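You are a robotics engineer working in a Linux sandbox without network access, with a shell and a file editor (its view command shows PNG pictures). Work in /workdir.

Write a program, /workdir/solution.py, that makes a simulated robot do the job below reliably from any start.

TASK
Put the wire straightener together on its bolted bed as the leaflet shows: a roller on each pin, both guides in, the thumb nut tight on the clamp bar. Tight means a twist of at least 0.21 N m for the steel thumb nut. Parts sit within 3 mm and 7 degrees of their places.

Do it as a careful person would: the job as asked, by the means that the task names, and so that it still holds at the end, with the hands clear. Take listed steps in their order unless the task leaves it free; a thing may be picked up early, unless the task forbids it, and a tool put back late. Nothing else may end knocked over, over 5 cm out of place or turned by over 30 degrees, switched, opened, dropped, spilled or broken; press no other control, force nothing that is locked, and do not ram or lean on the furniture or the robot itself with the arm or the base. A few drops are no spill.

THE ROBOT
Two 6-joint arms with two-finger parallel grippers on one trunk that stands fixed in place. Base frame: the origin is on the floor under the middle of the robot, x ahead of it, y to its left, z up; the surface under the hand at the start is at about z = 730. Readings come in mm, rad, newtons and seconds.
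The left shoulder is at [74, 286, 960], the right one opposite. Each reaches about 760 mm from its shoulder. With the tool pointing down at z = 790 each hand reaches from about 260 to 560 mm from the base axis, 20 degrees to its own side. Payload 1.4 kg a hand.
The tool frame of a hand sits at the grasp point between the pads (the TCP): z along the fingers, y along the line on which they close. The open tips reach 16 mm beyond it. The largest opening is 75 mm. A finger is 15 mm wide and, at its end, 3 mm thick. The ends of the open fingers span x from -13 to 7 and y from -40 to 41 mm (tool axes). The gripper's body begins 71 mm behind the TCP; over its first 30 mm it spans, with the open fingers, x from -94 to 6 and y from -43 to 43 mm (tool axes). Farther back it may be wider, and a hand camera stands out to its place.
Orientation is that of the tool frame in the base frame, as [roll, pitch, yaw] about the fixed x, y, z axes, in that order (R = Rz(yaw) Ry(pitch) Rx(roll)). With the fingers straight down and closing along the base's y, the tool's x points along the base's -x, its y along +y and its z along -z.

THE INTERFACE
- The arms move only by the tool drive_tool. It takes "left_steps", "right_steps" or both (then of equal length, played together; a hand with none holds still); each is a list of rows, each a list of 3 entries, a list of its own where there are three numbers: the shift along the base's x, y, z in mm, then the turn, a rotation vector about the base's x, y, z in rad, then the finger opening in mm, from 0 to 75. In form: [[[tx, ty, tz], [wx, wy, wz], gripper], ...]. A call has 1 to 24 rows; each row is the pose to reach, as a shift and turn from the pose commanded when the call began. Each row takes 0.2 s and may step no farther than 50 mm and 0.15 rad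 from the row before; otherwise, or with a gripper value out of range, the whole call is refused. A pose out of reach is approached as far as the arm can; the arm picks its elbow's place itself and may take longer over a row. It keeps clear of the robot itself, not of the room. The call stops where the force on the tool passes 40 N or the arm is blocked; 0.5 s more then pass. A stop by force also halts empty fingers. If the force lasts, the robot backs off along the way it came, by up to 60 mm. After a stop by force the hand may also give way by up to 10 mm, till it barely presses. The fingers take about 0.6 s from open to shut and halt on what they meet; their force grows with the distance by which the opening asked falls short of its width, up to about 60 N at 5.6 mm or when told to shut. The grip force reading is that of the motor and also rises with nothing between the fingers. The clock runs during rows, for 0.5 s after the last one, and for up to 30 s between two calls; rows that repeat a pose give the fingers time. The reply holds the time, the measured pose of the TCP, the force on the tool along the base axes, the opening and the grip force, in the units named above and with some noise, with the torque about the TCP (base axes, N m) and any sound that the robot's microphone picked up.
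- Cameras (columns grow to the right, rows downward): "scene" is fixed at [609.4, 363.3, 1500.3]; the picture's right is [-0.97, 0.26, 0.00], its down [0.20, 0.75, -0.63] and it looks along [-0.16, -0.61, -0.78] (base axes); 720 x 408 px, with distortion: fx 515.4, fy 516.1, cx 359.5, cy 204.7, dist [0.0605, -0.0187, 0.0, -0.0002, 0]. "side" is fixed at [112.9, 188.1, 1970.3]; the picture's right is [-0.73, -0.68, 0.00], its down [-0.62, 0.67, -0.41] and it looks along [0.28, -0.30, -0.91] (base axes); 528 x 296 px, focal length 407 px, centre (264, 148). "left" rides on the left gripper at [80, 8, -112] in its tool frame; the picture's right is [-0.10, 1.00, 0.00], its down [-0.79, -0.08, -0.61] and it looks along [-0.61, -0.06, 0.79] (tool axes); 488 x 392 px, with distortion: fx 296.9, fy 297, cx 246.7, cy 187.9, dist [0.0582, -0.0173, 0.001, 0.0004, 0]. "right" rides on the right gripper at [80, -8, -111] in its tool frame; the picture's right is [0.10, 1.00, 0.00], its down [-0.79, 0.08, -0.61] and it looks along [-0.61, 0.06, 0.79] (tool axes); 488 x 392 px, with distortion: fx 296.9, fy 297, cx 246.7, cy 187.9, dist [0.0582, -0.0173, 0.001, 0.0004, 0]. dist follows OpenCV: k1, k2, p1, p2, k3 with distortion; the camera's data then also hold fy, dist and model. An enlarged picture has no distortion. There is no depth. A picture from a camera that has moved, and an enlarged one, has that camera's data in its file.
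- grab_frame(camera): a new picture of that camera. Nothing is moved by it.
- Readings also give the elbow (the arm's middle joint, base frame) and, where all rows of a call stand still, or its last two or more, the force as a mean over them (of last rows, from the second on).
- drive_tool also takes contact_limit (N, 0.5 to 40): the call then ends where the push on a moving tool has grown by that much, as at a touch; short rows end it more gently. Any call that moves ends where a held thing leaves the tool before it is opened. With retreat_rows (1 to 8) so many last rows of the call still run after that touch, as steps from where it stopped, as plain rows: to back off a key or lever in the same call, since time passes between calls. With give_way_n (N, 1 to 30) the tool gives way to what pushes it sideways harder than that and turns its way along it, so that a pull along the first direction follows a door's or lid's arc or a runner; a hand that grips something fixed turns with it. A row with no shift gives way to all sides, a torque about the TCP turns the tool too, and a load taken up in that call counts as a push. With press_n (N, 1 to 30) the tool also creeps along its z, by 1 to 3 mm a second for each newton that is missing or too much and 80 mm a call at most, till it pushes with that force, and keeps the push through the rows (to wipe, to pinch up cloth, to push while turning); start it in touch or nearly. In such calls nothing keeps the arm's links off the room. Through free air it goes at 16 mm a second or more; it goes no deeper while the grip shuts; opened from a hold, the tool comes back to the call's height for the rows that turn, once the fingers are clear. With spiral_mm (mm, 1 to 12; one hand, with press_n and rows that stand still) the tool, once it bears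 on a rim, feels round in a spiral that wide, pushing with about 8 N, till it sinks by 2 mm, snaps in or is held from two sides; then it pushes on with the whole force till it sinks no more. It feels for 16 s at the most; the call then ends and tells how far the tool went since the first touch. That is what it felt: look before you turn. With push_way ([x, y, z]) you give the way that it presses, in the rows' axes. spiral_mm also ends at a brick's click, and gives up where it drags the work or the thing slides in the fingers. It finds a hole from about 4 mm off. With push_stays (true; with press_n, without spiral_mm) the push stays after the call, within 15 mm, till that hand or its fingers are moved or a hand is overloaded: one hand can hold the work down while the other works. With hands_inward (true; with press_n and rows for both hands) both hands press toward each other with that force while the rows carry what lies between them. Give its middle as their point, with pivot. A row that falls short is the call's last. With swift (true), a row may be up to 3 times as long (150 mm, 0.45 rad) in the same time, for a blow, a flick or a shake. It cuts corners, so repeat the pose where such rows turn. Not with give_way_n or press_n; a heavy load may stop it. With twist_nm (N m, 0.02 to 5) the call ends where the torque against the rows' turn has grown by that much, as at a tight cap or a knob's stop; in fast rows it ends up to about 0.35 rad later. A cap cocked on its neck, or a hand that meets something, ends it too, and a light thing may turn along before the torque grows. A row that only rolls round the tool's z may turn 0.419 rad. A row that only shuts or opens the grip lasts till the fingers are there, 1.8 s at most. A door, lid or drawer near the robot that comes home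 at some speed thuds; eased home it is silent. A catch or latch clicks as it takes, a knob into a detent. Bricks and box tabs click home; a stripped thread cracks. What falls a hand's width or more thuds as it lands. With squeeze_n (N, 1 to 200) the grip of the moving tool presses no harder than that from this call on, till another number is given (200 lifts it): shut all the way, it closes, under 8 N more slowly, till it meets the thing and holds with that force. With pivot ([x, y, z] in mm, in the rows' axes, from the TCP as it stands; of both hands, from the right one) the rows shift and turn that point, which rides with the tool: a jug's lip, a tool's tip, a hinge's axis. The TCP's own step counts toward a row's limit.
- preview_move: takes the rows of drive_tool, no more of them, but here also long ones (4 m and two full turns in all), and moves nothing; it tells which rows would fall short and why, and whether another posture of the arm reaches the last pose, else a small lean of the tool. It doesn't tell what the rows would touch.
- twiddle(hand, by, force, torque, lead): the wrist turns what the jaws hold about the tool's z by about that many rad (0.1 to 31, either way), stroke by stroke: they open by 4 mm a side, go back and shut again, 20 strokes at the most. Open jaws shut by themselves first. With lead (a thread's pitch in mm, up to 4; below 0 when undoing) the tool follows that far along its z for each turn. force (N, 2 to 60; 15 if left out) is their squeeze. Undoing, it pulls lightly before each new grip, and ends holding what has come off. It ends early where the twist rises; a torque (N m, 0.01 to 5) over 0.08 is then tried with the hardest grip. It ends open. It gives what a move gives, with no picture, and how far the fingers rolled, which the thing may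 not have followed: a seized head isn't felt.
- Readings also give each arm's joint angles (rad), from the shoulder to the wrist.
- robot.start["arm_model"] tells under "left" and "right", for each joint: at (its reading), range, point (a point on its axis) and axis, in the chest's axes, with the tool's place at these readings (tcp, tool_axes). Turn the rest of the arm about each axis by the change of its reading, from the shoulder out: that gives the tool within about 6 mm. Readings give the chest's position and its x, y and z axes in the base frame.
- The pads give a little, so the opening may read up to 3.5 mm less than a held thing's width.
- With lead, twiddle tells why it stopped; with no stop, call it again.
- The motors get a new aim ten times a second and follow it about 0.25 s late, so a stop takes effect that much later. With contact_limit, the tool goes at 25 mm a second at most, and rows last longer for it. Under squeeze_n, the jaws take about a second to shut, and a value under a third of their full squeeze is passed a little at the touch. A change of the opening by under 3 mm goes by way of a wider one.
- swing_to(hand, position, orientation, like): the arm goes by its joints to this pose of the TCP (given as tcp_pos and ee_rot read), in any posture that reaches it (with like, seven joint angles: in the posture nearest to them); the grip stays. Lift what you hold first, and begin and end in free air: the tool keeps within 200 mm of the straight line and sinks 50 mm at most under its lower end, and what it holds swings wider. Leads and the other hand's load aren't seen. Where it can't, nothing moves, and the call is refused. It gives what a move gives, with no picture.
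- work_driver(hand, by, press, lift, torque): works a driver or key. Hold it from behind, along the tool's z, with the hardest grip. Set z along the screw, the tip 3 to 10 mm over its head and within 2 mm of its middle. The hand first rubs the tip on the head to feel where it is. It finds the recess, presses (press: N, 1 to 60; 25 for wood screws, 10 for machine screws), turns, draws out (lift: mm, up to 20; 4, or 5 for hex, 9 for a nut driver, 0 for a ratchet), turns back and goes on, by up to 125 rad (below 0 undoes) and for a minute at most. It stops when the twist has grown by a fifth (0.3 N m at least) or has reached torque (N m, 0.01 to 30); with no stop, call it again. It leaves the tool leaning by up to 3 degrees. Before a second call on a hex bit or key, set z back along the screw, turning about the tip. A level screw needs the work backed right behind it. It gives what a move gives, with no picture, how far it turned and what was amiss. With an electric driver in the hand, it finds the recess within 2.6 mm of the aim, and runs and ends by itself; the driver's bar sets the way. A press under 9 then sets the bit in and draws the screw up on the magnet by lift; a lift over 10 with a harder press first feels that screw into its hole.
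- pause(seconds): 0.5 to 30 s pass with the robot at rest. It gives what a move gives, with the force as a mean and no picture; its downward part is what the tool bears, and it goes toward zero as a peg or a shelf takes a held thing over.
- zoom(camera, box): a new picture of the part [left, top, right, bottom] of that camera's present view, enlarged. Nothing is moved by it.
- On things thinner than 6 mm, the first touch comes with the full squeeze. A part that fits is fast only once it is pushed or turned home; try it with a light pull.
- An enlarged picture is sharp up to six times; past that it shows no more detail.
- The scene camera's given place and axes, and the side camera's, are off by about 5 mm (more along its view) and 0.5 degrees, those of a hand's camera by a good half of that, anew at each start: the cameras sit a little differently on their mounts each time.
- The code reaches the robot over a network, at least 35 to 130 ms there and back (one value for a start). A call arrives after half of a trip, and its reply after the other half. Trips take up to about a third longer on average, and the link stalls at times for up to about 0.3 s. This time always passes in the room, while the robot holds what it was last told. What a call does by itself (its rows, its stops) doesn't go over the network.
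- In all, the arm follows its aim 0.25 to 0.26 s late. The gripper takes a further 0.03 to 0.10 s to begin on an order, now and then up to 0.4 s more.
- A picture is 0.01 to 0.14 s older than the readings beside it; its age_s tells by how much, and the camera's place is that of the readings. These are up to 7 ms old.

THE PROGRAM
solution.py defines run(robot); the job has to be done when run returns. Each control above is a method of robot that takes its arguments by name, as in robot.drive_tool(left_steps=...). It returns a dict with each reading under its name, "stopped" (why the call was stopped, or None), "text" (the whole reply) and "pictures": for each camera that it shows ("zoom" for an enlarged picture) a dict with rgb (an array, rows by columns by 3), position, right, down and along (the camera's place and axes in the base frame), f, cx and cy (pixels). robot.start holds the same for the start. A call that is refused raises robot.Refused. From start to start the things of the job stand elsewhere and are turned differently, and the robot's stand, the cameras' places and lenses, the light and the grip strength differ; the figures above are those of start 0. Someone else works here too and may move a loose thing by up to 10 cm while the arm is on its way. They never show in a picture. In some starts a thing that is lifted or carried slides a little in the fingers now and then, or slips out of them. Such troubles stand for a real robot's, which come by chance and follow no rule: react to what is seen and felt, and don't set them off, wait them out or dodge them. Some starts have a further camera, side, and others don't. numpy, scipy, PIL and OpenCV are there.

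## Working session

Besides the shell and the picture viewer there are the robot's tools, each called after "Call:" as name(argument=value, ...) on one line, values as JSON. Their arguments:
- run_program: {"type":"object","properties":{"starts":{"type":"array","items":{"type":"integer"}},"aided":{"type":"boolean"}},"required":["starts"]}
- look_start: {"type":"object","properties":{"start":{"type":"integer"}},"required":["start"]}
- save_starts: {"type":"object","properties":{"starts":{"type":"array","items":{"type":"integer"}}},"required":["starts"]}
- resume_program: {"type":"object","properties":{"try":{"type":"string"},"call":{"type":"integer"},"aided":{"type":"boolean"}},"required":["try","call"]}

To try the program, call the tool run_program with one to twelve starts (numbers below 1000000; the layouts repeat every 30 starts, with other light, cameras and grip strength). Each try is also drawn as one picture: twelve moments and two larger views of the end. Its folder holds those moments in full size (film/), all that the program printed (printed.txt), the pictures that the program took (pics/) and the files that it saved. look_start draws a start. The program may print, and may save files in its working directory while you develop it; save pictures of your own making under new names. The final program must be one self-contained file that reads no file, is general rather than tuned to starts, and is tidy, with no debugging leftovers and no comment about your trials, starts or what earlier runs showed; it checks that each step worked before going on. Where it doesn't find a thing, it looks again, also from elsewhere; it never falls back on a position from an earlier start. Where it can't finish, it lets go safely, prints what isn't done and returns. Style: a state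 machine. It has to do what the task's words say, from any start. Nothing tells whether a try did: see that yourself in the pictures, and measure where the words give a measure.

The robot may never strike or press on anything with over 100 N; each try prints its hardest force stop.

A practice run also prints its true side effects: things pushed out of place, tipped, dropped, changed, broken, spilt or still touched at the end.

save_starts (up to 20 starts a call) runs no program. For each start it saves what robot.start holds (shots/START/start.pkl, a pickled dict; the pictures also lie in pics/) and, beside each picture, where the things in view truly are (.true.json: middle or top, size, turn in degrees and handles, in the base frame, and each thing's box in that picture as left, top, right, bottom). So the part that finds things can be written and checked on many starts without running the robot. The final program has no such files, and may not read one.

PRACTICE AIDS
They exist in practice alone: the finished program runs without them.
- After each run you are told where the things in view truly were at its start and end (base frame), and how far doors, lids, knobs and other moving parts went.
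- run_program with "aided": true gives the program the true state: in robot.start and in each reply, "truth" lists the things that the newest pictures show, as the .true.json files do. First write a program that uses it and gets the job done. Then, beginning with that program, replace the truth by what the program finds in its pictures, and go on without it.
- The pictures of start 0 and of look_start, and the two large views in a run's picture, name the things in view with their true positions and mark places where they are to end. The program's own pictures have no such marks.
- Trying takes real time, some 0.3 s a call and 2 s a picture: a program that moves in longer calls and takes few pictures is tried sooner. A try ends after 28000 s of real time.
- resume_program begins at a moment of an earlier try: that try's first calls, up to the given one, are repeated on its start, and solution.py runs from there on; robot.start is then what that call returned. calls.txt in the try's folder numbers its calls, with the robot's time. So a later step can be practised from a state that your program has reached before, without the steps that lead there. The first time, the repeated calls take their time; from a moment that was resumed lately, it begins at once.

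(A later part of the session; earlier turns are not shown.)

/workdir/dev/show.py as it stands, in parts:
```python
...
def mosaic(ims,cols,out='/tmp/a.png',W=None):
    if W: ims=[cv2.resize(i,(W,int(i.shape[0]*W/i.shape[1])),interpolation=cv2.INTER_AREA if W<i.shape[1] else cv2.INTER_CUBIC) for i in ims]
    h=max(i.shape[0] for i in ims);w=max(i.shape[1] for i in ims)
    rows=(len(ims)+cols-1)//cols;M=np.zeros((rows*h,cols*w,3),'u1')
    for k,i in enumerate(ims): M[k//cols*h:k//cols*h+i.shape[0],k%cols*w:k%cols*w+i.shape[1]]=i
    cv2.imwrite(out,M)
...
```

```bash
cd /workdir; cat dev/fit0.py; cat dev/m3.py; cat dev/m4.py; cat dev/m7.py; cat dev/show.py
```

```text
from base import *
def T(R=None,p=None):
    M=np.eye(4)
    if R is not None:M[:3,:3]=R
    if p is not None:M[:3,3]=p
    return M
inv=np.linalg.inv
def ap(M,P): return np.asarray(P,float)@M[:3,:3].T+M[:3,3]
def camT(c):
    R=np.array([c['right'],c['down'],c['along']]).T;u,_,v=np.linalg.svd(R);return T(u@v,c['position'])
def pix(c,Q):
    x=Q[...,0]/Q[...,2];y=Q[...,1]/Q[...,2]
    if 'dist' in c:
        k1,k2,p1,p2,k3=c['dist'];r2=np.minimum(x*x+y*y,2);g=1+k1*r2+k2*r2*r2
        x,y=x*g+2*p1*x*y+p2*(r2+2*x*x),y*g+p1*(r2+2*y*y)+2*p2*x*y
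    return np.stack([c['cx']+c['f']*x,c['cy']+c.get('fy',c['f'])*y],-1)
class Model:
    def __init__(s,step=2.5,like=None):
        s.P=[];s.Tn=[];s.boxes=[];s.cyls=[];s.step=step;s.ns=[];s.like=like;s.tag=[];s.cur=''
    def n(s,n):
        n=s.like.ns[len(s.ns)] if s.like else max(2,int(n));s.ns.append(n);s.tag+=[s.cur]*n;return n
    def line(s,a,b):
        a=np.array(a,float);b=np.array(b,float);L=np.linalg.norm(b-a);n=s.n(L/s.step)
        s.P.append(a+(b-a)*((np.arange(n)+.5)/n)[:,None]);s.Tn.append(np.tile((b-a)/L,(n,1)))
    def rect(s,x0,x1,y0,y1,z):
        C=[(x0,y0,z),(x1,y0,z),(x1,y1,z),(x0,y1,z)]
        for i in range(4):s.line(C[i],C[(i+1)%4])
    def box(s,x0,x1,y0,y1,z0,z1):
        y0,y1=sorted((y0,y1))
        s.boxes.append(((x0,y0,z0),(x1,y1,z1)));s.rect(x0,x1,y0,y1,z1);s.rect(x0,x1,y0,y1,z0)
        for x in(x0,x1):
            for y in(y0,y1):s.line((x,y,z0),(x,y,z1))
    def circle(s,x,y,z,r,k=2):
        n=s.n(k*6.28*r/s.step);a=np.arange(n)/n*2*np.pi
        s.P.append(np.c_[x+r*np.cos(a),y+r*np.sin(a),z+0*a]);s.Tn.append(np.c_[-np.sin(a),np.cos(a),0*a])
    def side(s,x,y,z0,z1,r,eye):
        d=np.array([eye[0]-x,eye[1]-y]);L=np.linalg.norm(d);a=np.arctan2(d[1],d[0]);b=np.arccos(min(1,r/L))
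        for k in(a+b,a-b):s.line((x+r*np.cos(k),y+r*np.sin(k),z0),(x+r*np.cos(k),y+r*np.sin(k),z1))
    def done(s): s.P=np.vstack(s.P);s.Tn=np.vstack(s.Tn);s.tag=np.array(s.tag);return s
    def hidden(s,eye,P,e=.15):
        d=eye-P;h=np.zeros(len(P),bool);d=np.where(abs(d)<1e-9,1e-9,d)
        for lo,hi in s.boxes:
            a=(np.array(lo)+e-P)/d;b=(np.array(hi)-e-P)/d
            t0=np.minimum(a,b).max(1);t1=np.maximum(a,b).min(1);h|=(t1>np.maximum(t0,0))&(t0<1)
        for x,y,z0,z1,r in s.cyls:
            o=P[:,:2]-(x,y);A=(d[:,:2]**2).sum(1);B=(o*d[:,:2]).sum(1);C=(o*o).sum(1)-(r-e)**2;D=B*B-A*C;q=np.sqrt(np.maximum(D,0))
            a=(z0+e-P[:,2])/d[:,2];b=(z1-e-P[:,2])/d[:,2]
            t0=np.maximum((-B-q)/A,np.minimum(a,b));t1=np.minimum((-B+q)/A,np.maximum(a,b));h|=(D>0)&(t1>np.maximum(t0,0))
        return h
def prep(c,sig=.8):
    if '_g' not in c: c['_g']=cv2.GaussianBlur(np.sqrt(c['rgb'].astype('f4')/255),(0,0),sig)
    return c['_g']
def search(c,uv,nr,rng,thr=.006):
    g=prep(c);ts=np.arange(-rng-1,rng+1.01,.5);tg=np.c_[-nr[:,1],nr[:,0]];prof=0
    for k in(-1.5,0,1.5):
        q=(uv[:,None]+ts[None,:,None]*nr[:,None]+k*tg[:,None]).astype('f4')
        prof=prof+cv2.remap(g,q[...,0],q[...,1],cv2.INTER_CUBIC,borderMode=cv2.BORDER_REPLICATE)/3
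    d=np.linalg.norm(prof[:,2:]-prof[:,:-2],axis=2)/1.732;ts=ts[1:-1]
    w=d*np.exp(-.5*(ts/rng)**2*1.5);pk=np.zeros_like(d,bool);pk[:,1:-1]=(d[:,1:-1]>=d[:,2:])&(d[:,1:-1]>d[:,:-2])
    w=np.where(pk,w,0);i=np.clip(w.argmax(1),1,len(ts)-2);k=np.arange(len(uv))
    a,b,cc=d[k,i-1],d[k,i],d[k,i+1];off=ts[i]+.25*np.clip((a-cc)/np.minimum(a-2*b+cc,-1e-9),-1,1)
    return off,np.where(w[k,i]>0,b,0)
def samples(c,M,m):
    eye=inv(M)[:3,3];Q=ap(M,m.P);uv=pix(c,Q);H,W=c['rgb'].shape[:2]
    ok=(Q[:,2]>10)&(uv[:,0]>4)&(uv[:,0]<W-5)&(uv[:,1]>4)&(uv[:,1]<H-5)&~m.hidden(eye,m.P)
    t=pix(c,ap(M,m.P+.1*m.Tn))-uv;t/=np.linalg.norm(t,axis=1)[:,None]+1e-12
    return ok,uv,np.c_[-t[:,1],t[:,0]]
def step(M,x,ctr):
    R=rv(x[3:]);return T(R,ctr-R@ctr+x[:3])@M
def refine(c,M,mk,ranges):
    for rng in ranges:
        m=mk(inv(M)[:3,3]);ok,uv,nr=samples(c,M,m);P=m.P[ok];uv=uv[ok];nr=nr[ok]
        off,st=search(c,uv,nr,rng);tgt=uv+off[:,None]*nr;ctr=ap(M,P).mean(0)
        for it in range(4):
            f=lambda x:((pix(c,ap(step(M,x,ctr),P))-tgt)*nr).sum(1)
            r=f(np.zeros(6));J=np.array([(f(np.eye(6)[i]*e)-r)/e for i,e in enumerate([.01]*3+[1e-4]*3)]).T
            w=np.minimum(st/.02,1)/(1+(r/max(.5,rng/4))**2)
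            M=step(M,-np.linalg.solve(J.T@(J*w[:,None])+np.diag([.01]*3+[30]*3),J.T@(w*r)),ctr)
    return M,np.mean((abs(r)<1)&(st>.005))
def coarse(c,M,mk,rng=50):
    g=prep(c);gx=cv2.Sobel(g,-1,1,0);gy=cv2.Sobel(g,-1,0,1)
    maps=[cv2.GaussianBlur(np.minimum(np.linalg.norm(gx*np.cos(a)+gy*np.sin(a),axis=2),.4),(0,0),2) for a in np.arange(8)*np.pi/8]
    mean=sum(maps)/8;maps=[np.pad(m-mean,rng+1) for m in maps];best=(-1,)
    m=mk(inv(M)[:3,3]);ok,uv,nr=samples(c,M,m);ctr=ap(M,m.P[ok]).mean(0)
    for a in np.radians([-6,-4,-2,0,2,4,6]):
      for dz in(-.03,0,.03):
        M2=step(M,np.r_[ctr*dz,ctr/np.linalg.norm(ctr)*a],ctr);ok,uv,nr=samples(c,M2,m);S=0
        for (u,v),k in zip(uv[ok].round().astype(int),np.round(np.arctan2(nr[ok,1],nr[ok,0])/np.pi*8).astype(int)%8):S=S+maps[k][v+1:v+2*rng+2,u+1:u+2*rng+2]
        j,i=np.unravel_index(S.argmax(),S.shape)
        if S.max()>best[0]:best=(S.max(),M2,i-rng,j-rng)
    _,M,du,dv=best
    return T(None,[du*ctr[2]/c['f'],dv*ctr[2]/c['f'],0])@M
def draw(c,M,m,k=1):
    im=cv2.resize(c['rgb'][:,:,::-1],None,fx=k,fy=k,interpolation=cv2.INTER_CUBIC).copy();ok,uv,nr=samples(c,M,m)
    for p in uv[ok]:cv2.circle(im,tuple((((p+.5)*k-.5)*16).astype(int)),12,(0,0,255),-1,cv2.LINE_AA,4)
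    return im
BP=dict(hp=8,hr=24,rx0=-56,rx1=-20,ry=78,hx=-37,hy=52,hrad=5.4,px0=25.5,px1=65,py=15.5,hped=24,lx0=55,lx1=64,ly0=11.7,ly1=15.5,hl=30,sx=38,sr=4,hs=50,bx0=-18,bx1=25,by0=46,by1=51,hb=16,kx=-22,ky=99,ko=11.5,kw=8.5,ki=8.5,kj=5.5,hk=24,wx=65,wy=115,st=3)
def bed(eye,p=BP,like=None):
    m=Model(like=like);g=type('o',(),p)
    m.cur='plate';m.box(-g.wx,g.wx,-g.wy,g.wy,0,g.hp);m.cur='rail';m.box(g.rx0,g.rx1,-g.ry,g.ry,g.hp,g.hr);m.cur='ped';m.box(g.px0,g.px1,-g.py,g.py,g.hp,g.hped)
    m.cur='hole'
    for y in(-g.hy,0,g.hy):m.circle(g.hx,y,g.hr,g.hrad)
    for k in(-1,1):
        m.cur='lug';m.box(g.lx0,g.lx1,k*g.ly0,k*g.ly1,g.hped,g.hl);m.cur='rib';m.box(g.bx0,g.bx1,k*g.by0,k*g.by1,g.hp,g.hb)
        m.cur='sock';m.box(g.kx-g.ko,g.kx+g.ko,k*g.ky-g.kw,k*g.ky+g.kw,g.hp,g.hk);m.rect(g.kx-g.ki,g.kx+g.ki,k*g.ky-g.kj,k*g.ky+g.kj,g.hk)
    m.cur='stud';m.side(g.sx,0,g.hped,g.hs-2,g.sr,eye);m.circle(g.sx,0,g.hs,g.st);m.cyls.append((g.sx,0,g.hped,g.hs-2,g.sr))
    return m.done()
from fit0 import *
import fit0
from show import mosaic
L=pickle.load(open('../runs/007_start0/log.pkl','rb'))
BP.update(hx=-36.6,px0=26,px1=64.2,py=15.2,hped=23.7,hl=31,hs=50.4,kx=-21.7,ko=11,kw=8.1,ki=8.4,kj=5.4,hrad=5.1,hb=15.7,hp=8.2)
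B=T(rz(-.0046),[519.3,-16.5,730]);out=[]
def cands(c,uv,nr,rng):
    g=prep(c);ts=np.arange(-rng-1,rng+1.01,.5);tg=np.c_[-nr[:,1],nr[:,0]];prof=0
    for k in(-1.5,0,1.5):
        q=(uv[:,None]+ts[None,:,None]*nr[:,None]+k*tg[:,None]).astype('f4')
        prof=prof+cv2.remap(g,q[...,0],q[...,1],cv2.INTER_CUBIC,borderMode=cv2.BORDER_REPLICATE)/3
    d=np.linalg.norm(prof[:,2:]-prof[:,:-2],axis=2)/1.732;a,b,cc=d[:,:-2],d[:,1:-1],d[:,2:]
    return ts[2:-2]+.25*np.clip((a-cc)/np.minimum(a-2*b+cc,-1e-9),-1,1),np.where((b>=a)&(b>cc),b,0)
def refine2(c,M,mk,sigs):
    dark=cv2.dilate((cv2.blur(c['rgb'],(5,5)).astype(int)@[-1,2,-1]<14).astype('u1')&(cv2.blur(c['rgb'],(5,5)).max(2)<75),np.ones((5,5),'u1'))
    dark=cv2.dilate(cv2.morphologyEx(dark,cv2.MORPH_OPEN,np.ones((9,9),'u1')),np.ones((3,3),'u1'))
    for sig in sigs:
        m=mk(inv(M)[:3,3]);ok,uv,nr=samples(c,M,m);ok[ok]&=dark[uv[ok,1].astype(int),uv[ok,0].astype(int)]==0
        P=m.P[ok];uv=uv[ok];nr=nr[ok];off,st=cands(c,uv,nr,np.ceil(3*sig));ctr=ap(M,P).mean(0);st=st**2/(st**2+.012**2)
        for it in range(4):
            f=lambda x:((pix(c,ap(step(M,x,ctr),P))-uv)*nr).sum(1)
            r0=f(np.zeros(6));J=np.array([(f(np.eye(6)[i]*e)-r0)/e for i,e in enumerate([.01]*3+[1e-4]*3)]).T
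            e=r0[:,None]-off;w=st*np.exp(-.5*(e/sig)**2);W=w.sum(1);r=(w*e).sum(1)/(W+1e-9);w=W/(W+.15)
            M=step(M,-np.linalg.solve(J.T@(J*w[:,None])+np.diag([.01]*3+[30]*3),J.T@(w*r)),ctr)
    return M,w.mean(),len(w)
E={}
for i,l in enumerate(L):
    if l['tag'] not in('cal','step'):continue
    c=l['pic'];C=camT(c);h=l['cam'];best=[]
    for M in ([inv(C)@B]+([inv(C@E[h])@B] if h in E else [])):
        M=coarse(c,M,bed);best.append(refine2(c,M,bed,[4,3,2,2,1.4,1,.7]))
    M,q,n=max(best,key=lambda b:b[1]);Ct=B@inv(M)
    if q>.55:E[h]=inv(C)@Ct
    X=inv(C)@Ct;print(i,h,l['tag'],round(q,2),n,X[:3,3],np.degrees(rlog(X[:3,:3])))
    out.append((h,l['tag'],q,l['r'],C,Ct))
pickle.dump(out,open('cal.pkl','wb'))
from fit0 import *
from scipy.optimize import least_squares
O=pickle.load(open('cal.pkl','rb'))
def chain(h,q):
    """q: yaw, shoulder, elbow, wrist pitch, wrist yaw, roll (own convention)"""
    M=T(None,SH[h]);fr=[]
    for off,ax,a in (([0,0,0],[0,0,1],q[0]),([20,0,0],[0,1,0],q[1]),([0,0,264],[0,1,0],q[2]-np.pi/2),([245,0,60],[0,1,0],q[3]-np.pi/2),([0,0,-74],[1,0,0],q[4]),([0,0,0],[0,0,-1],q[5])):
        M=M@T(None,off);fr.append((M[:3,3].copy(),M[:3,:3]@ax));M=M@T(rv(np.array(ax)*a))
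    return M@T(np.diag([-1.,1,-1]),[-44,0,-166.3]),fr
def qof(h,r):
    p=np.array(r[h+'_tcp_pos']);R=Rot.from_euler('xyz',r[h+'_ee_rot']).as_matrix();k=ik(h,p,R)
    return np.array([k[n] for n in('yaw','q2','q4','q5','q6','roll')]),T(R,p)
def grav(h,q):
    M,fr=chain(h,q);pts=[((fr[1][0]+fr[2][0])/2,1.4,1),((fr[2][0]+fr[3][0])/2,1.0,2),(fr[3][0]*.5+fr[4][0]*.5,.45,3),(fr[4][0],.4,4),(ap(M,[-44,0,-100]),.7,5)]
    return np.array([sum(np.cross((p-o)/1000,[0,0,-9.81*m])@a for p,m,l in pts if l>=j) for j,(o,a) in enumerate(fr)])
if __name__=='__main__':
  for h in SH:
    D=[(qof(h,r),C,Ct,tag) for hh,tag,q,r,C,Ct in O if hh==h]
    print(h,'fk check',(inv(D[0][0][1])@chain(h,D[0][0][0])[0])[:3,3])
    X=np.mean([(inv(d[0][1])@d[1]) for d in D],0);u,_,v=np.linalg.svd(X[:3,:3]);X[:3,:3]=u@v
    G=[grav(h,d[0][0]) for d in D]
    for mode in('off','off+g','off+g+sc'):
        def f(x,prior=True):
            r=[]
            for ((q,M),C,Ct,tag),g in zip(D,G):
                qq=q+x[:6]+(x[18:24]*g if 'g' in mode else 0)+(x[24:30]*(q-D[0][0][0]) if 'sc' in mode else 0)
                P=T(rv(x[15:18]),x[12:15])@chain(h,qq)[0];E=inv(P)@Ct@inv(X@T(rv(x[9:12]),x[6:9]))
                r.append(np.r_[E[:3,3],np.degrees(rlog(E[:3,:3]))*3]*(1 if tag=='cal' or not prior else .2))
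            if not prior:return np.array(r)
            return np.r_[np.ravel(r),x/np.r_[[.1]*6,[2]*3,[.005]*3,[2]*3,[.002]*3,[.02]*6,[.05]*6]]
        x=least_squares(f,np.zeros(30),x_scale='jac').x;r=f(x,False);r[:,3:]/=3
        print(mode,'rms',r[:18].std(0),'\n off',np.degrees(x[:6]),'cam',x[6:9],np.degrees(x[9:12]),'base',x[12:15],'g',np.degrees(x[18:24]),'sc',x[24:30]*100)
    print('g',np.mean(G,0),np.std(G,0))
    # per-joint residuals vs direction of the last move
    prev=None
    for (q,M),C,Ct,tag in D:
        Tt=inv(T(rv(x[15:18]),x[12:15]))@Ct@inv(X@T(rv(x[9:12]),x[6:9]));k=ik(h,Tt[:3,3],Tt[:3,:3]);qt=np.array([k[n] for n in('yaw','q2','q4','q5','q6','roll')])
        if prev is not None and (tag=='step' or h=='left'):print(tag,'dq',np.degrees(q-prev[0]).round(1 if tag=='cal' else 2),'res',np.degrees(qt-q-x[:6]-x[18:24]*grav(h,q)-x[24:30]*(q-D[0][0][0])),*(('read',M[:3,3]-prev[1],'true',Tt[:3,3]-prev[2]) if tag=='step' else ()))
        prev=q,M[:3,3],Tt[:3,3]
from fit0 import *
from show import mosaic
def plane(c,o,eu,ev,u0,u1,v0,v1,s,tick=10):
    U,V=np.meshgrid(np.arange(u0,u1,1/s),np.arange(v1,v0,-1/s))
    uv=proj(c,np.array(o)+U[...,None]*np.array(eu)+V[...,None]*np.array(ev)).astype('f4')
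    im=cv2.remap(c['rgb'][:,:,::-1].copy(),uv[...,0],uv[...,1],cv2.INTER_CUBIC)
    for v in range(v0,v1,tick): cv2.line(im,(0,int((v1-v)*s)),(8,int((v1-v)*s)),(0,255,255)); cv2.putText(im,str(v),(10,int((v1-v)*s)+4),0,.35,(0,255,255))
    for u in range(u0,u1,tick): cv2.line(im,(int((u-u0)*s),0),(int((u-u0)*s),8),(0,255,255));cv2.putText(im,str(u),(int((u-u0)*s)-8,20),0,.35,(0,255,255))
    return im
if __name__=='__main__':
    ims=[]
    P=lambda s:pickle.load(open(f'../shots/{s}/start.pkl','rb'))
    ims.append(plane(P(1)['pictures']['scene'],[0,0,893],[0,1,0],[1,0,0],-500,500,-200,300,.6,100))
    ims.append(plane(P(5)['pictures']['scene'],[140,0,0],[0,1,0],[0,0,1],-500,500,600,1100,.6,100))
    L=pickle.load(open('../runs/006_start0/log.pkl','rb'))
    a=np.radians(-67);ims.append(plane(L[3]['pic'],[392,-102,746],[np.cos(a),np.sin(a),0],[-np.sin(a),np.cos(a),0],-60,60,-30,30,5))
    ims.append(plane(L[4]['pic'],[438,-193,756],[1,-.0175,0],[.0175,1,0],-120,120,-60,60,2.5,20))
    ims.append(cv2.resize(L[4]['pic']['rgb'][:,:,::-1],(600,342)));ims.append(cv2.resize(L[6]['pic']['rgb'][100:300,200:550,::-1],(600,342)))
    # mean finger picture in the plane x=6 of the tool
    for h in SH:
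        A=[]
        for s in list(range(20))+list(range(30,50)):
            d=P(s);R=Rot.from_euler('xyz',d[h+'_ee_rot']).as_matrix()
            A.append(plane(d['pictures'][h],np.array(d[h+'_tcp_pos'])+6*R[:,0],R[:,1],-R[:,2],-80,80,-30,70,3.7))
        ims.append(np.median(A,0).astype('u1'))
    L=pickle.load(open('../runs/007_start0/log.pkl','rb'));d=L[7]['r'];R=Rot.from_euler('xyz',d['left_ee_rot']).as_matrix()
    ims.append(plane(L[7]['pic'],np.array(d['left_tcp_pos'])+6*R[:,0],R[:,1],-R[:,2],-30,30,-20,20,9.5,5))
    mosaic(ims,3)
import sys,pickle,cv2,numpy as np
def mosaic(ims,cols,out='/tmp/a.png',W=None):
    if W: ims=[cv2.resize(i,(W,int(i.shape[0]*W/i.shape[1])),interpolation=cv2.INTER_AREA if W<i.shape[1] else cv2.INTER_CUBIC) for i in ims]
    h=max(i.shape[0] for i in ims);w=max(i.shape[1] for i in ims)
    rows=(len(ims)+cols-1)//cols;M=np.zeros((rows*h,cols*w,3),'u1')
    for k,i in enumerate(ims): M[k//cols*h:k//cols*h+i.shape[0],k%cols*w:k%cols*w+i.shape[1]]=i
    cv2.imwrite(out,M)
if __name__=='__main__':
    L=pickle.load(open(f'/workdir/runs/{sys.argv[1]}/log.pkl','rb'))
    idx=[int(i) for i in sys.argv[2].split(',')];ims=[]
    for i in idx:
        im=L[i]['pic']['rgb'][:,:,::-1]
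        if L[i]['cam'] in('left','right'): im=im[::-1,::-1]
        im=im.copy();cv2.putText(im,str(i),(5,20),0,.7,(0,255,255),2);ims.append(im)
    mosaic(ims,int(sys.argv[3]),W=int(sys.argv[4]) if len(sys.argv)>4 else None)
```

```bash
cd /workdir; ls start0/pics shots/0 shots/0/pics; cat shots/1/pics/*scene.true.json | head -c 5000; ls runs/008_start5 runs/008_start5/pics | head -60
```

```text
shots/0:
pics
start.pkl

shots/0/pics:
000_left.json
000_left.png
000_left.true.json
000_right.json
000_right.png
000_right.true.json
000_scene.json
000_scene.png
000_scene.true.json
000_side.json
000_side.png
000_side.true.json

start0/pics:
000_left.json
000_left.png
000_right.json
000_right.png
000_scene.json
000_scene.png
000_side.json
000_side.png
{"time_s": 0.0, "things": [{"name": "slide block", "centre": [475.0, 188.0, 738.0], "size": [90.0, 44.0, 16.0], "yaw": -25.0, "tilt": 0, "foot_top_z": [730.0, 746.0], "box": [374, 322, 419, 348]}, {"name": "axle pin", "centre": [321.0, -178.0, 763.0], "size": [10.0, 10.0, 42.0], "yaw": -94.0, "tilt": 0, "foot_top_z": [742.0, 784.0], "box": [369, 186, 373, 196]}, {"name": "grooved roller", "centre": [332.0, -396.0, 737.0], "size": [32.0, 32.0, 14.0], "yaw": -77.0, "tilt": 0, "foot_top_z": [730.0, 744.0], "box": [323, 146, 334, 157]}, {"name": "axle pin", "centre": [359.0, -181.0, 763.0], "size": [10.0, 10.0, 42.0], "yaw": -94.0, "tilt": 0, "foot_top_z": [742.0, 784.0], "box": [356, 190, 359, 201]}, {"name": "grooved roller", "centre": [225.0, -59.0, 737.0], "size": [32.0, 32.0, 14.0], "yaw": 154.0, "tilt": 0, "foot_top_z": [730.0, 744.0], "box": [420, 209, 433, 221]}, {"name": "axle pin", "centre": [397.0, -184.0, 763.0], "size": [10.0, 10.0, 42.0], "yaw": -94.0, "tilt": 0, "foot_top_z": [742.0, 784.0], "box": [342, 195, 346, 205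]}, {"name": "grooved roller", "centre": [580.0, -390.0, 737.0], "size": [32.0, 32.0, 14.0], "yaw": 23.0, "tilt": 0, "foot_top_z": [730.0, 744.0], "box": [241, 178, 254, 190]}, {"name": "axle pin", "centre": [434.0, -186.0, 763.0], "size": [10.0, 10.0, 42.0], "yaw": -94.0, "tilt": 0, "foot_top_z": [742.0, 784.0], "box": [328, 200, 332, 210]}, {"name": "grooved roller", "centre": [452.0, -342.0, 737.0], "size": [32.0, 32.0, 14.0], "yaw": 112.0, "tilt": 0, "foot_top_z": [730.0, 744.0], "box": [292, 172, 304, 184]}, {"name": "axle pin", "centre": [472.0, -189.0, 763.0], "size": [10.0, 10.0, 42.0], "yaw": -94.0, "tilt": 0, "foot_top_z": [742.0, 784.0], "box": [314, 205, 319, 215]}, {"name": "grooved roller", "centre": [354.0, -258.0, 737.0], "size": [32.0, 32.0, 14.0], "yaw": 135.0, "tilt": 0, "foot_top_z": [730.0, 744.0], "box": [339, 178, 351, 190]}, {"name": "wire guide", "centre": [545.0, -327.0, 748.0], "size": [10.0, 16.0, 36.0], "yaw": 50.0, "tilt": 0, "foot_top_z": [730.0, 766.0], "box": [264, 186, 273, 198]}, {"name": "wire guide", "centre": [351.0, 116.0, 748.0], "size": [10.0, 16.0, 36.0], "yaw": -140.0, "tilt": 0, "foot_top_z": [730.0, 766.0], "box": [420, 277, 430, 290]}, {"name": "clamp bar", "centre": [572.0, -20.0, 736.0], "size": [22.0, 50.0, 12.0], "yaw": 113.0, "tilt": 0, "foot_top_z": [730.0, 742.0], "box": [301, 273, 323, 295]}, {"name": "steel thumb nut", "centre": [556.0, -193.0, 737.0], "size": [30.0, 30.0, 15.0], "yaw": 117.0, "tilt": 0, "foot_top_z": [730.0, 745.0], "box": [280, 224, 293, 235]}, {"name": "pin rack", "centre": [397.0, -184.0, 743.0], "size": [48.0, 200.0, 26.0], "yaw": -94.0, "tilt": 0, "foot_top_z": [730.0, 756.0], "box": [305, 187, 383, 229]}]}runs/008_start5:
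calls.txt
film
film.png
log.pkl
pics
printed.txt
solution.py

runs/008_start5/pics:
000_left.json
000_left.png
000_right.json
000_right.png
000_scene.json
000_scene.png
000_side.json
000_side.png
003_scene.json
003_scene.png
004_zoom.json
004_zoom.png
005_zoom.json
005_zoom.png
006_zoom.json
006_zoom.png
007_zoom.json
007_zoom.png
010_left.json
010_left.png
011_zoom.json
011_zoom.png
016_right.json
016_right.png
017_zoom.json
017_zoom.png
022_right.json
022_right.png
023_zoom.json
023_zoom.png
```

View /workdir/start0/pics/000_scene.png

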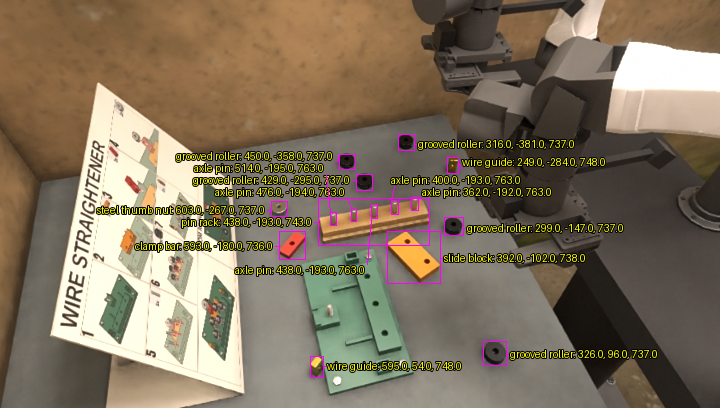

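```bash
cd /workdir/dev; python3 -c "
import pickle
for r in ['005_start0','006_start0','007_start0','008_start5','008_start9','008_start14','008_start19']:
    L=pickle.load(open(f'../runs/{r}/log.pkl','rb'));print(r,[(i,l['cam'][0],l['tag'],'z' if l['box'] else '') for i,l in enumerate(L)][:40])
"; python3 show.py 008_start5 5,6,7,8,9,10 3
```

```text
005_start0 [(0, 's', 'hand', 'z'), (1, 's', 'hand', 'z'), (2, 'r', 'bed', ''), (3, 'r', 'bed', 'z'), (4, 'r', 'bed', 'z'), (5, 's', 'hand', 'z'), (6, 'r', 'leaf', ''), (7, 'r', 'leaf', 'z'), (8, 'r', 'leaf', ''), (9, 'r', 'leaf', 'z')]
006_start0 [(0, 's', 'bed', 'z'), (1, 's', 'z6', 'z'), (2, 's', 'z6', 'z'), (3, 's', 'z6', 'z'), (4, 's', 'z6', 'z'), (5, 's', 'z6', 'z'), (6, 's', 'z6', 'z'), (7, 's', 'z6', 'z'), (8, 'r', 'bed', ''), (9, 'r', 'bed', 'z'), (10, 'r', 'bed', 'z'), (11, 'r', 'bed', 'z'), (12, 'r', 'bed', 'z'), (13, 'r', 'bed', ''), (14, 'r', 'bed', 'z'), (15, 'r', 'bed', 'z'), (16, 'r', 'bed', 'z'), (17, 'r', 'leaf', ''), (18, 'r', 'leaf', 'z'), (19, 'r', 'nut', 'z'), (20, 'r', 'leaf', ''), (21, 'r', 'leaf', 'z'), (22, 'r', 'leaf', 'z'), (23, 'r', 'guide', ''), (24, 'r', 'guide', 'z'), (25, 'r', 'roller', 'z'), (26, 'l', 'bed', ''), (27, 'l', 'bed', 'z'), (28, 'l', 'bed', 'z'), (29, 'l', 'bed', 'z')]
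007_start0 [(0, 's', 'f', 'z'), (1, 's', 'f', 'z'), (2, 's', 'f', 'z'), (3, 's', 'f', 'z'), (4, 's', 'f', 'z'), (5, 's', 'f', 'z'), (6, 'l', 'own', ''), (7, 'l', 'own', 'z'), (8, 'l', 'own', ''), (9, 'l', 'own', ''), (10, 'l', 'own', 'z'), (11, 'l', 'own', ''), (12, 'l', 'own', ''), (13, 'r', 'cal', ''), (14, 'r', 'cal', ''), (15, 'r', 'cal', ''), (16, 'r', 'cal', ''), (17, 'r', 'cal', ''), (18, 'r', 'cal', ''), (19, 'r', 'cal', ''), (20, 'r', 'cal', ''), (21, 'r', 'cal', ''), (22, 'r', 'cal', ''), (23, 'r', 'cal', ''), (24, 'r', 'cal', ''), (25, 'r', 'cal', ''), (26, 'r', 'cal', ''), (27, 'r', 'cal', ''), (28, 'r', 'cal', ''), (29, 'r', 'cal', ''), (30, 'r', 'cal', ''), (31, 'r', 'step', ''), (32, 'r', 'step', ''), (33, 'r', 'step', ''), (34, 'r', 'step', ''), (35, 'r', 'step', ''), (36, 'r', 'step', ''), (37, 'r', 'step', ''), (38, 'r', 'step', ''), (39, 'r', 'step', '')]Traceback (most recent call last):
  File "<string>", line 4, in <module>
    L=pickle.load(open(f'../runs/{r}/log.pkl','rb'));print(r,[(i,l['cam'][0],l['tag'],'z' if l['box'] else '') for i,l in enumerate(L)][:40])
                                                                 ~^^^^^^^
KeyError: 'cam'
```

View /tmp/a.png

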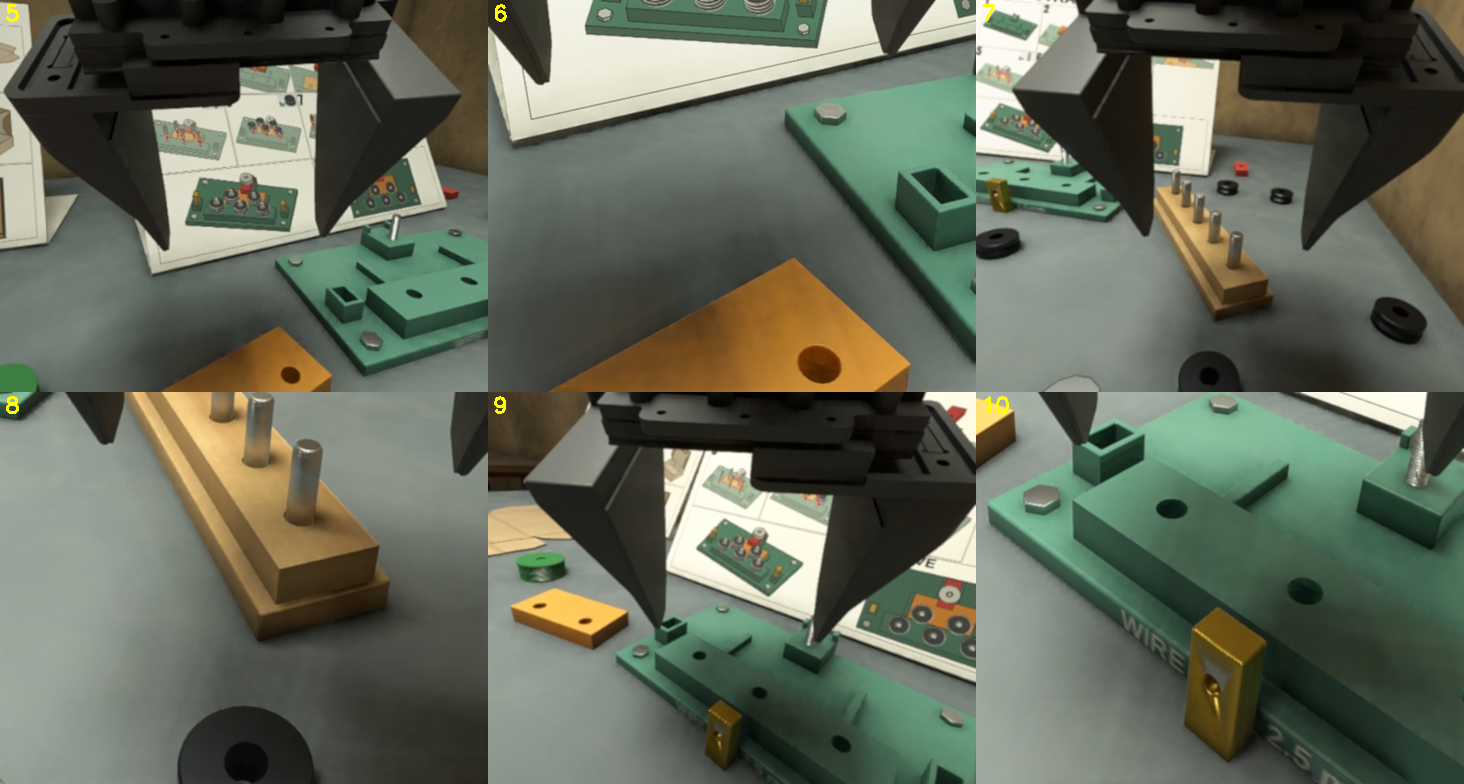

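```bash
cd /workdir/dev; python3 -c "
import pickle,cv2
from show import mosaic
ims=[]
for s in range(0,20):
    d=pickle.load(open(f'../shots/{s}/start.pkl','rb'));im=d['pictures']['scene']['rgb'][:,:,::-1].copy();cv2.putText(im,str(s),(5,30),0,1,(0,255,255),2);ims.append(im)
mosaic(ims,4,W=500)
"
```

```text
(no output)
```

View /tmp/a.png

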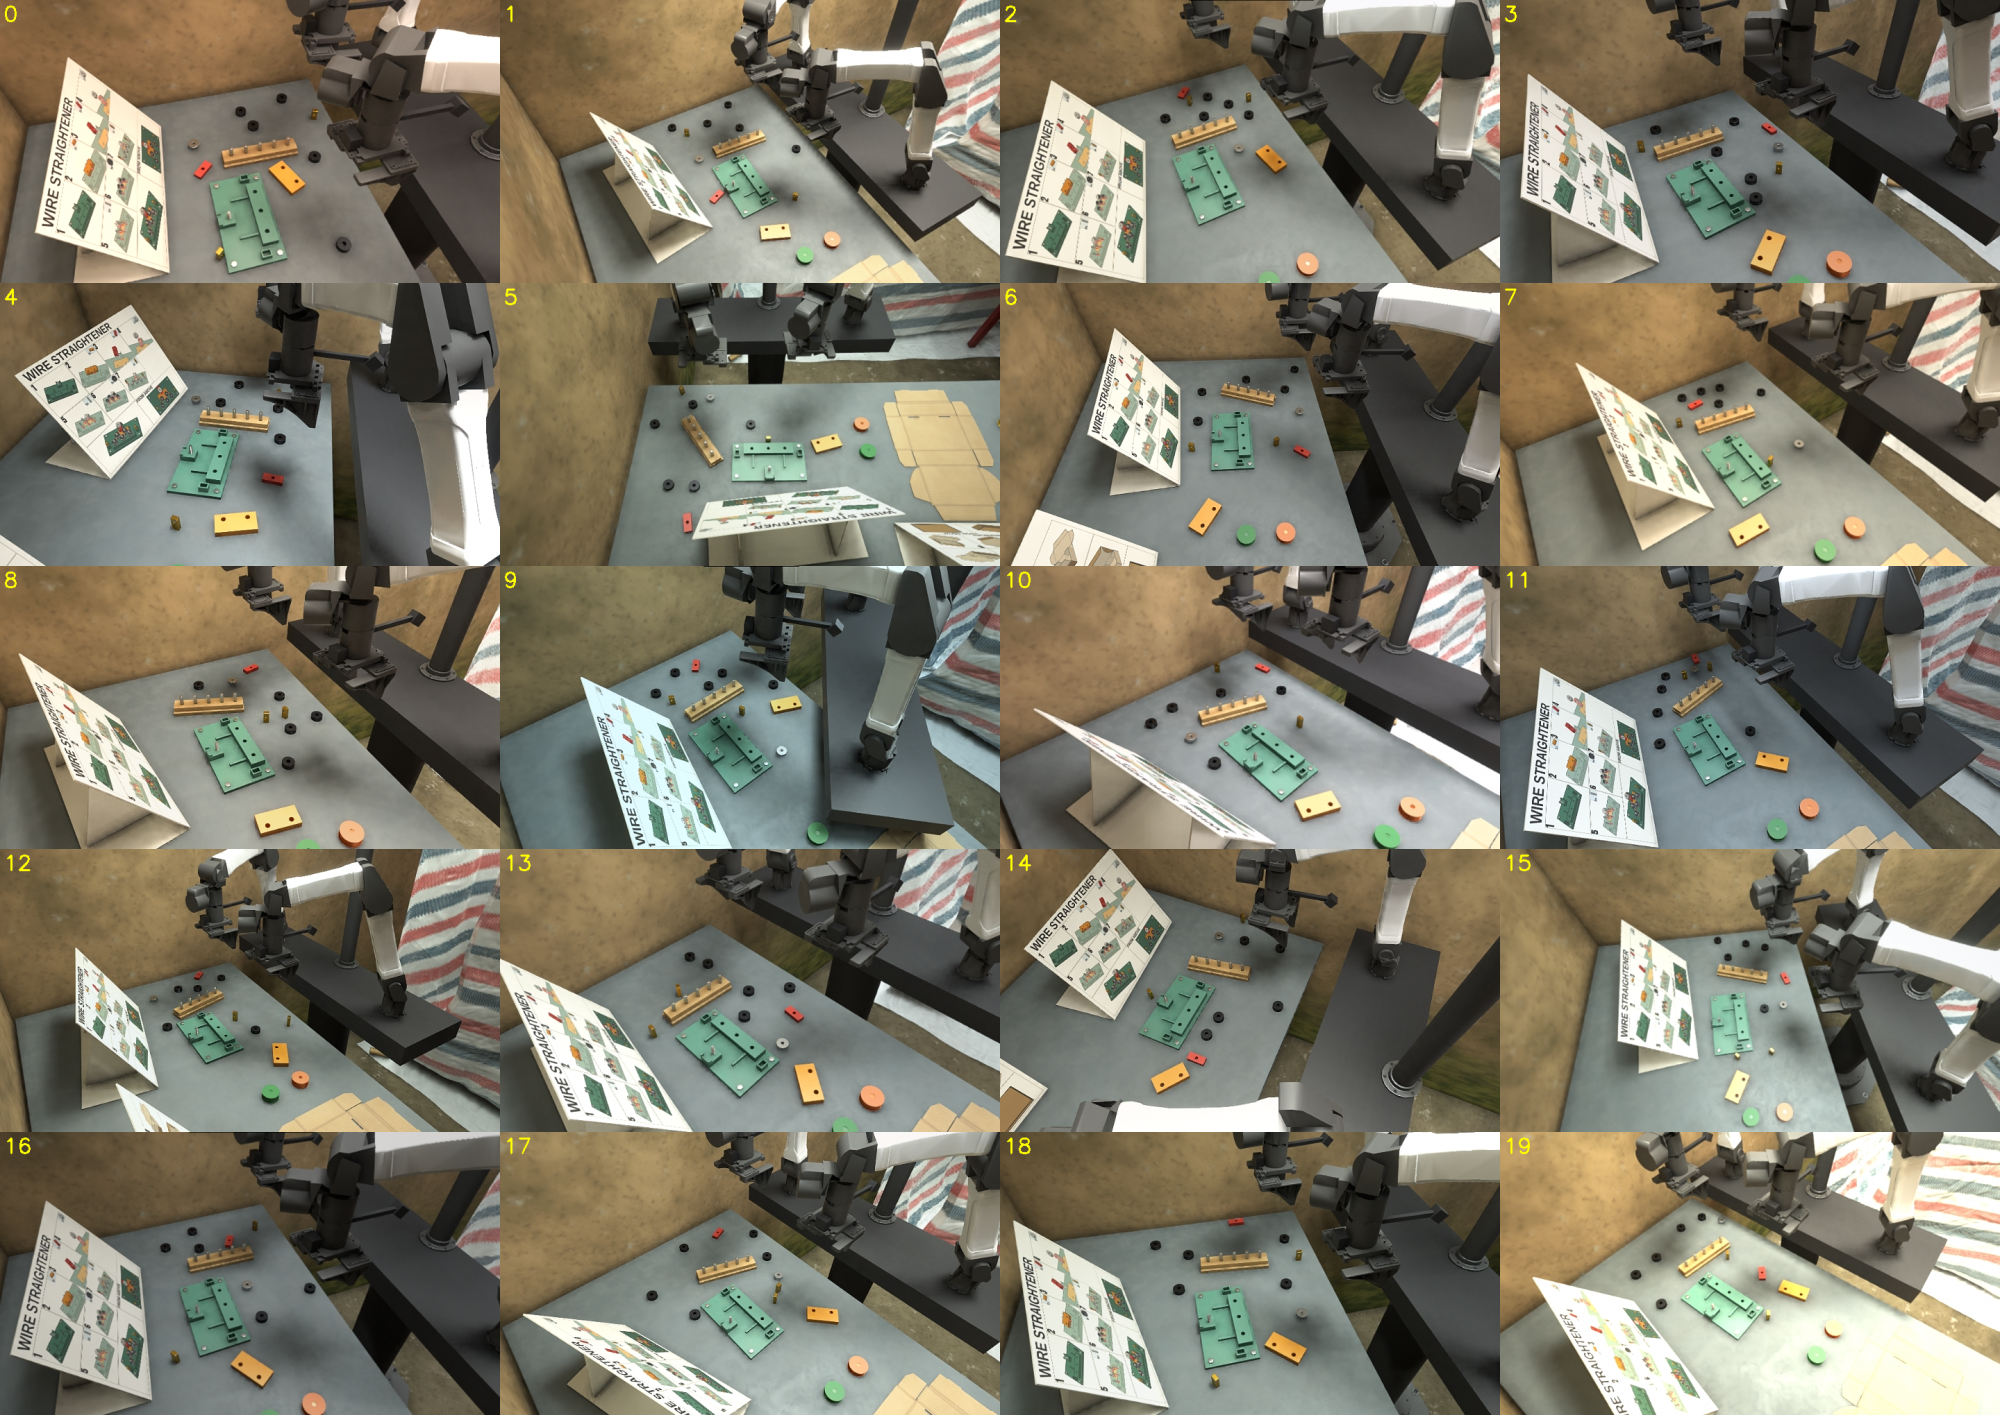

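```bash
cd /workdir/dev; python3 show.py 006_start0 19,24,25,10,11,12,3,6,27 3 560; python3 -c "
import pickle,json,numpy as np
for s in list(range(20))+[30,39]:
    d=pickle.load(open(f'../shots/{s}/start.pkl','rb'));t=json.load(open(f'../shots/{s}/pics/000_scene.true.json'))['things']
    print(s,d['chest position'],sorted({x['foot_top_z'][0] for x in t if 'foot_top_z' in x}),len(t),d['left_tcp_pos'],d['right_tcp_pos'],list(d['pictures']),{x['name'] for x in t}-{'slide block','axle pin','grooved roller','wire guide','clamp bar','steel thumb nut','pin rack'})
"
```

```text
0 [0.1, 0.1, 960.1] [730.0, 742.0] 16 [272.0, 38.8, 966.6] [280.0, -182.3, 1017.3] ['scene', 'right', 'left', 'side'] set()
1 [0.0, 0.0, 960.1] [730.0, 742.0] 16 [261.4, 83.2, 1003.3] [295.5, -157.1, 1030.0] ['scene', 'right', 'left', 'side'] set()
2 [0.1, -0.1, 959.9] [730.0, 742.0] 16 [272.3, 38.0, 966.1] [341.7, -319.0, 965.9] ['scene', 'right', 'left', 'side'] set()
3 [0.0, -0.1, 959.9] [730.0, 742.0] 16 [323.1, 90.9, 966.3] [362.0, -273.1, 966.2] ['scene', 'right', 'left', 'side'] set()
4 [-0.0, -0.0, 959.9] [730.0, 742.0] 16 [272.4, -17.3, 967.2] [341.5, -399.2, 966.4] ['scene', 'right', 'left', 'side'] set()
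5 [-0.2, -0.1, 959.9] [730.0, 742.0] 16 [324.4, 87.1, 966.4] [339.9, -200.8, 966.2] ['scene', 'right', 'left', 'side'] set()
6 [-0.1, 0.1, 960.0] [730.0, 742.0] 16 [269.8, 52.0, 993.0] [323.6, -226.9, 965.9] ['scene', 'right', 'left', 'side'] set()
7 [0.0, 0.1, 960.0] [730.0, 742.0] 16 [268.0, 51.5, 966.5] [339.9, -291.8, 966.7] ['scene', 'right', 'left', 'side'] set()
8 [-0.1, 0.1, 960.1] [730.0, 742.0] 16 [266.7, 57.9, 966.4] [314.4, -239.8, 995.7] ['scene', 'right', 'left', 'side'] {'copper reel'}
9 [0.2, -0.0, 960.2] [730.0, 742.0] 16 [290.9, 168.2, 1006.9] [265.1, -68.6, 1005.9] ['scene', 'right', 'left', 'side'] set()
10 [-0.0, -0.0, 959.9] [730.0, 742.0] 16 [273.7, 19.8, 991.0] [300.6, -257.0, 966.0] ['scene', 'right', 'left', 'side'] set()
11 [0.1, -0.0, 960.0] [730.0, 742.0] 16 [273.5, 26.2, 966.5] [284.6, -274.0, 965.8] ['scene', 'right', 'left', 'side'] set()
12 [-0.0, -0.0, 960.0] [730.0, 742.0] 16 [322.0, 95.6, 966.2] [347.0, -189.4, 966.2] ['scene', 'right', 'left', 'side'] set()
13 [-0.2, -0.1, 959.9] [730.0, 742.0] 16 [314.7, 111.1, 966.7] [335.3, -211.1, 966.1] ['scene', 'right', 'left', 'side'] set()
14 [-0.1, 0.0, 959.8] [730.0, 742.0] 16 [295.1, 401.1, 986.6] [320.6, -231.1, 966.1] ['scene', 'right', 'left', 'side'] {'brown reel box right front ear'}
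15 [-0.0, -0.1, 959.9] [730.0, 742.0] 16 [262.3, 77.4, 998.0] [337.7, -205.5, 966.3] ['scene', 'right', 'left', 'side'] set()
16 [0.1, 0.0, 959.9] [730.0, 742.0] 16 [323.5, 83.7, 966.6] [319.1, -233.6, 965.9] ['scene', 'right', 'left', 'side'] set()
17 [0.0, -0.1, 960.0] [730.0, 742.0] 16 [273.7, 23.7, 966.4] [306.2, -250.5, 1023.4] ['scene', 'right', 'left', 'side'] set()
18 [-0.0, -0.0, 960.1] [730.0, 742.0] 16 [266.9, 57.3, 966.7] [360.4, -229.2, 966.1] ['scene', 'right', 'left', 'side'] set()
19 [-0.1, 0.1, 959.8] [730.0, 742.0] 16 [269.5, 55.5, 965.7] [314.1, -239.7, 966.1] ['scene', 'right', 'left', 'side'] set()
30 [-0.1, -0.2, 959.9] [730.0, 742.0] 16 [269.2, 56.5, 966.2] [333.4, -212.7, 992.3] ['scene', 'right', 'left', 'side'] set()
39 [0.1, -0.1, 960.0] [730.0, 742.0] 16 [335.2, 213.0, 965.7] [322.7, -89.6, 966.5] ['scene', 'right', 'left', 'side'] set()
```

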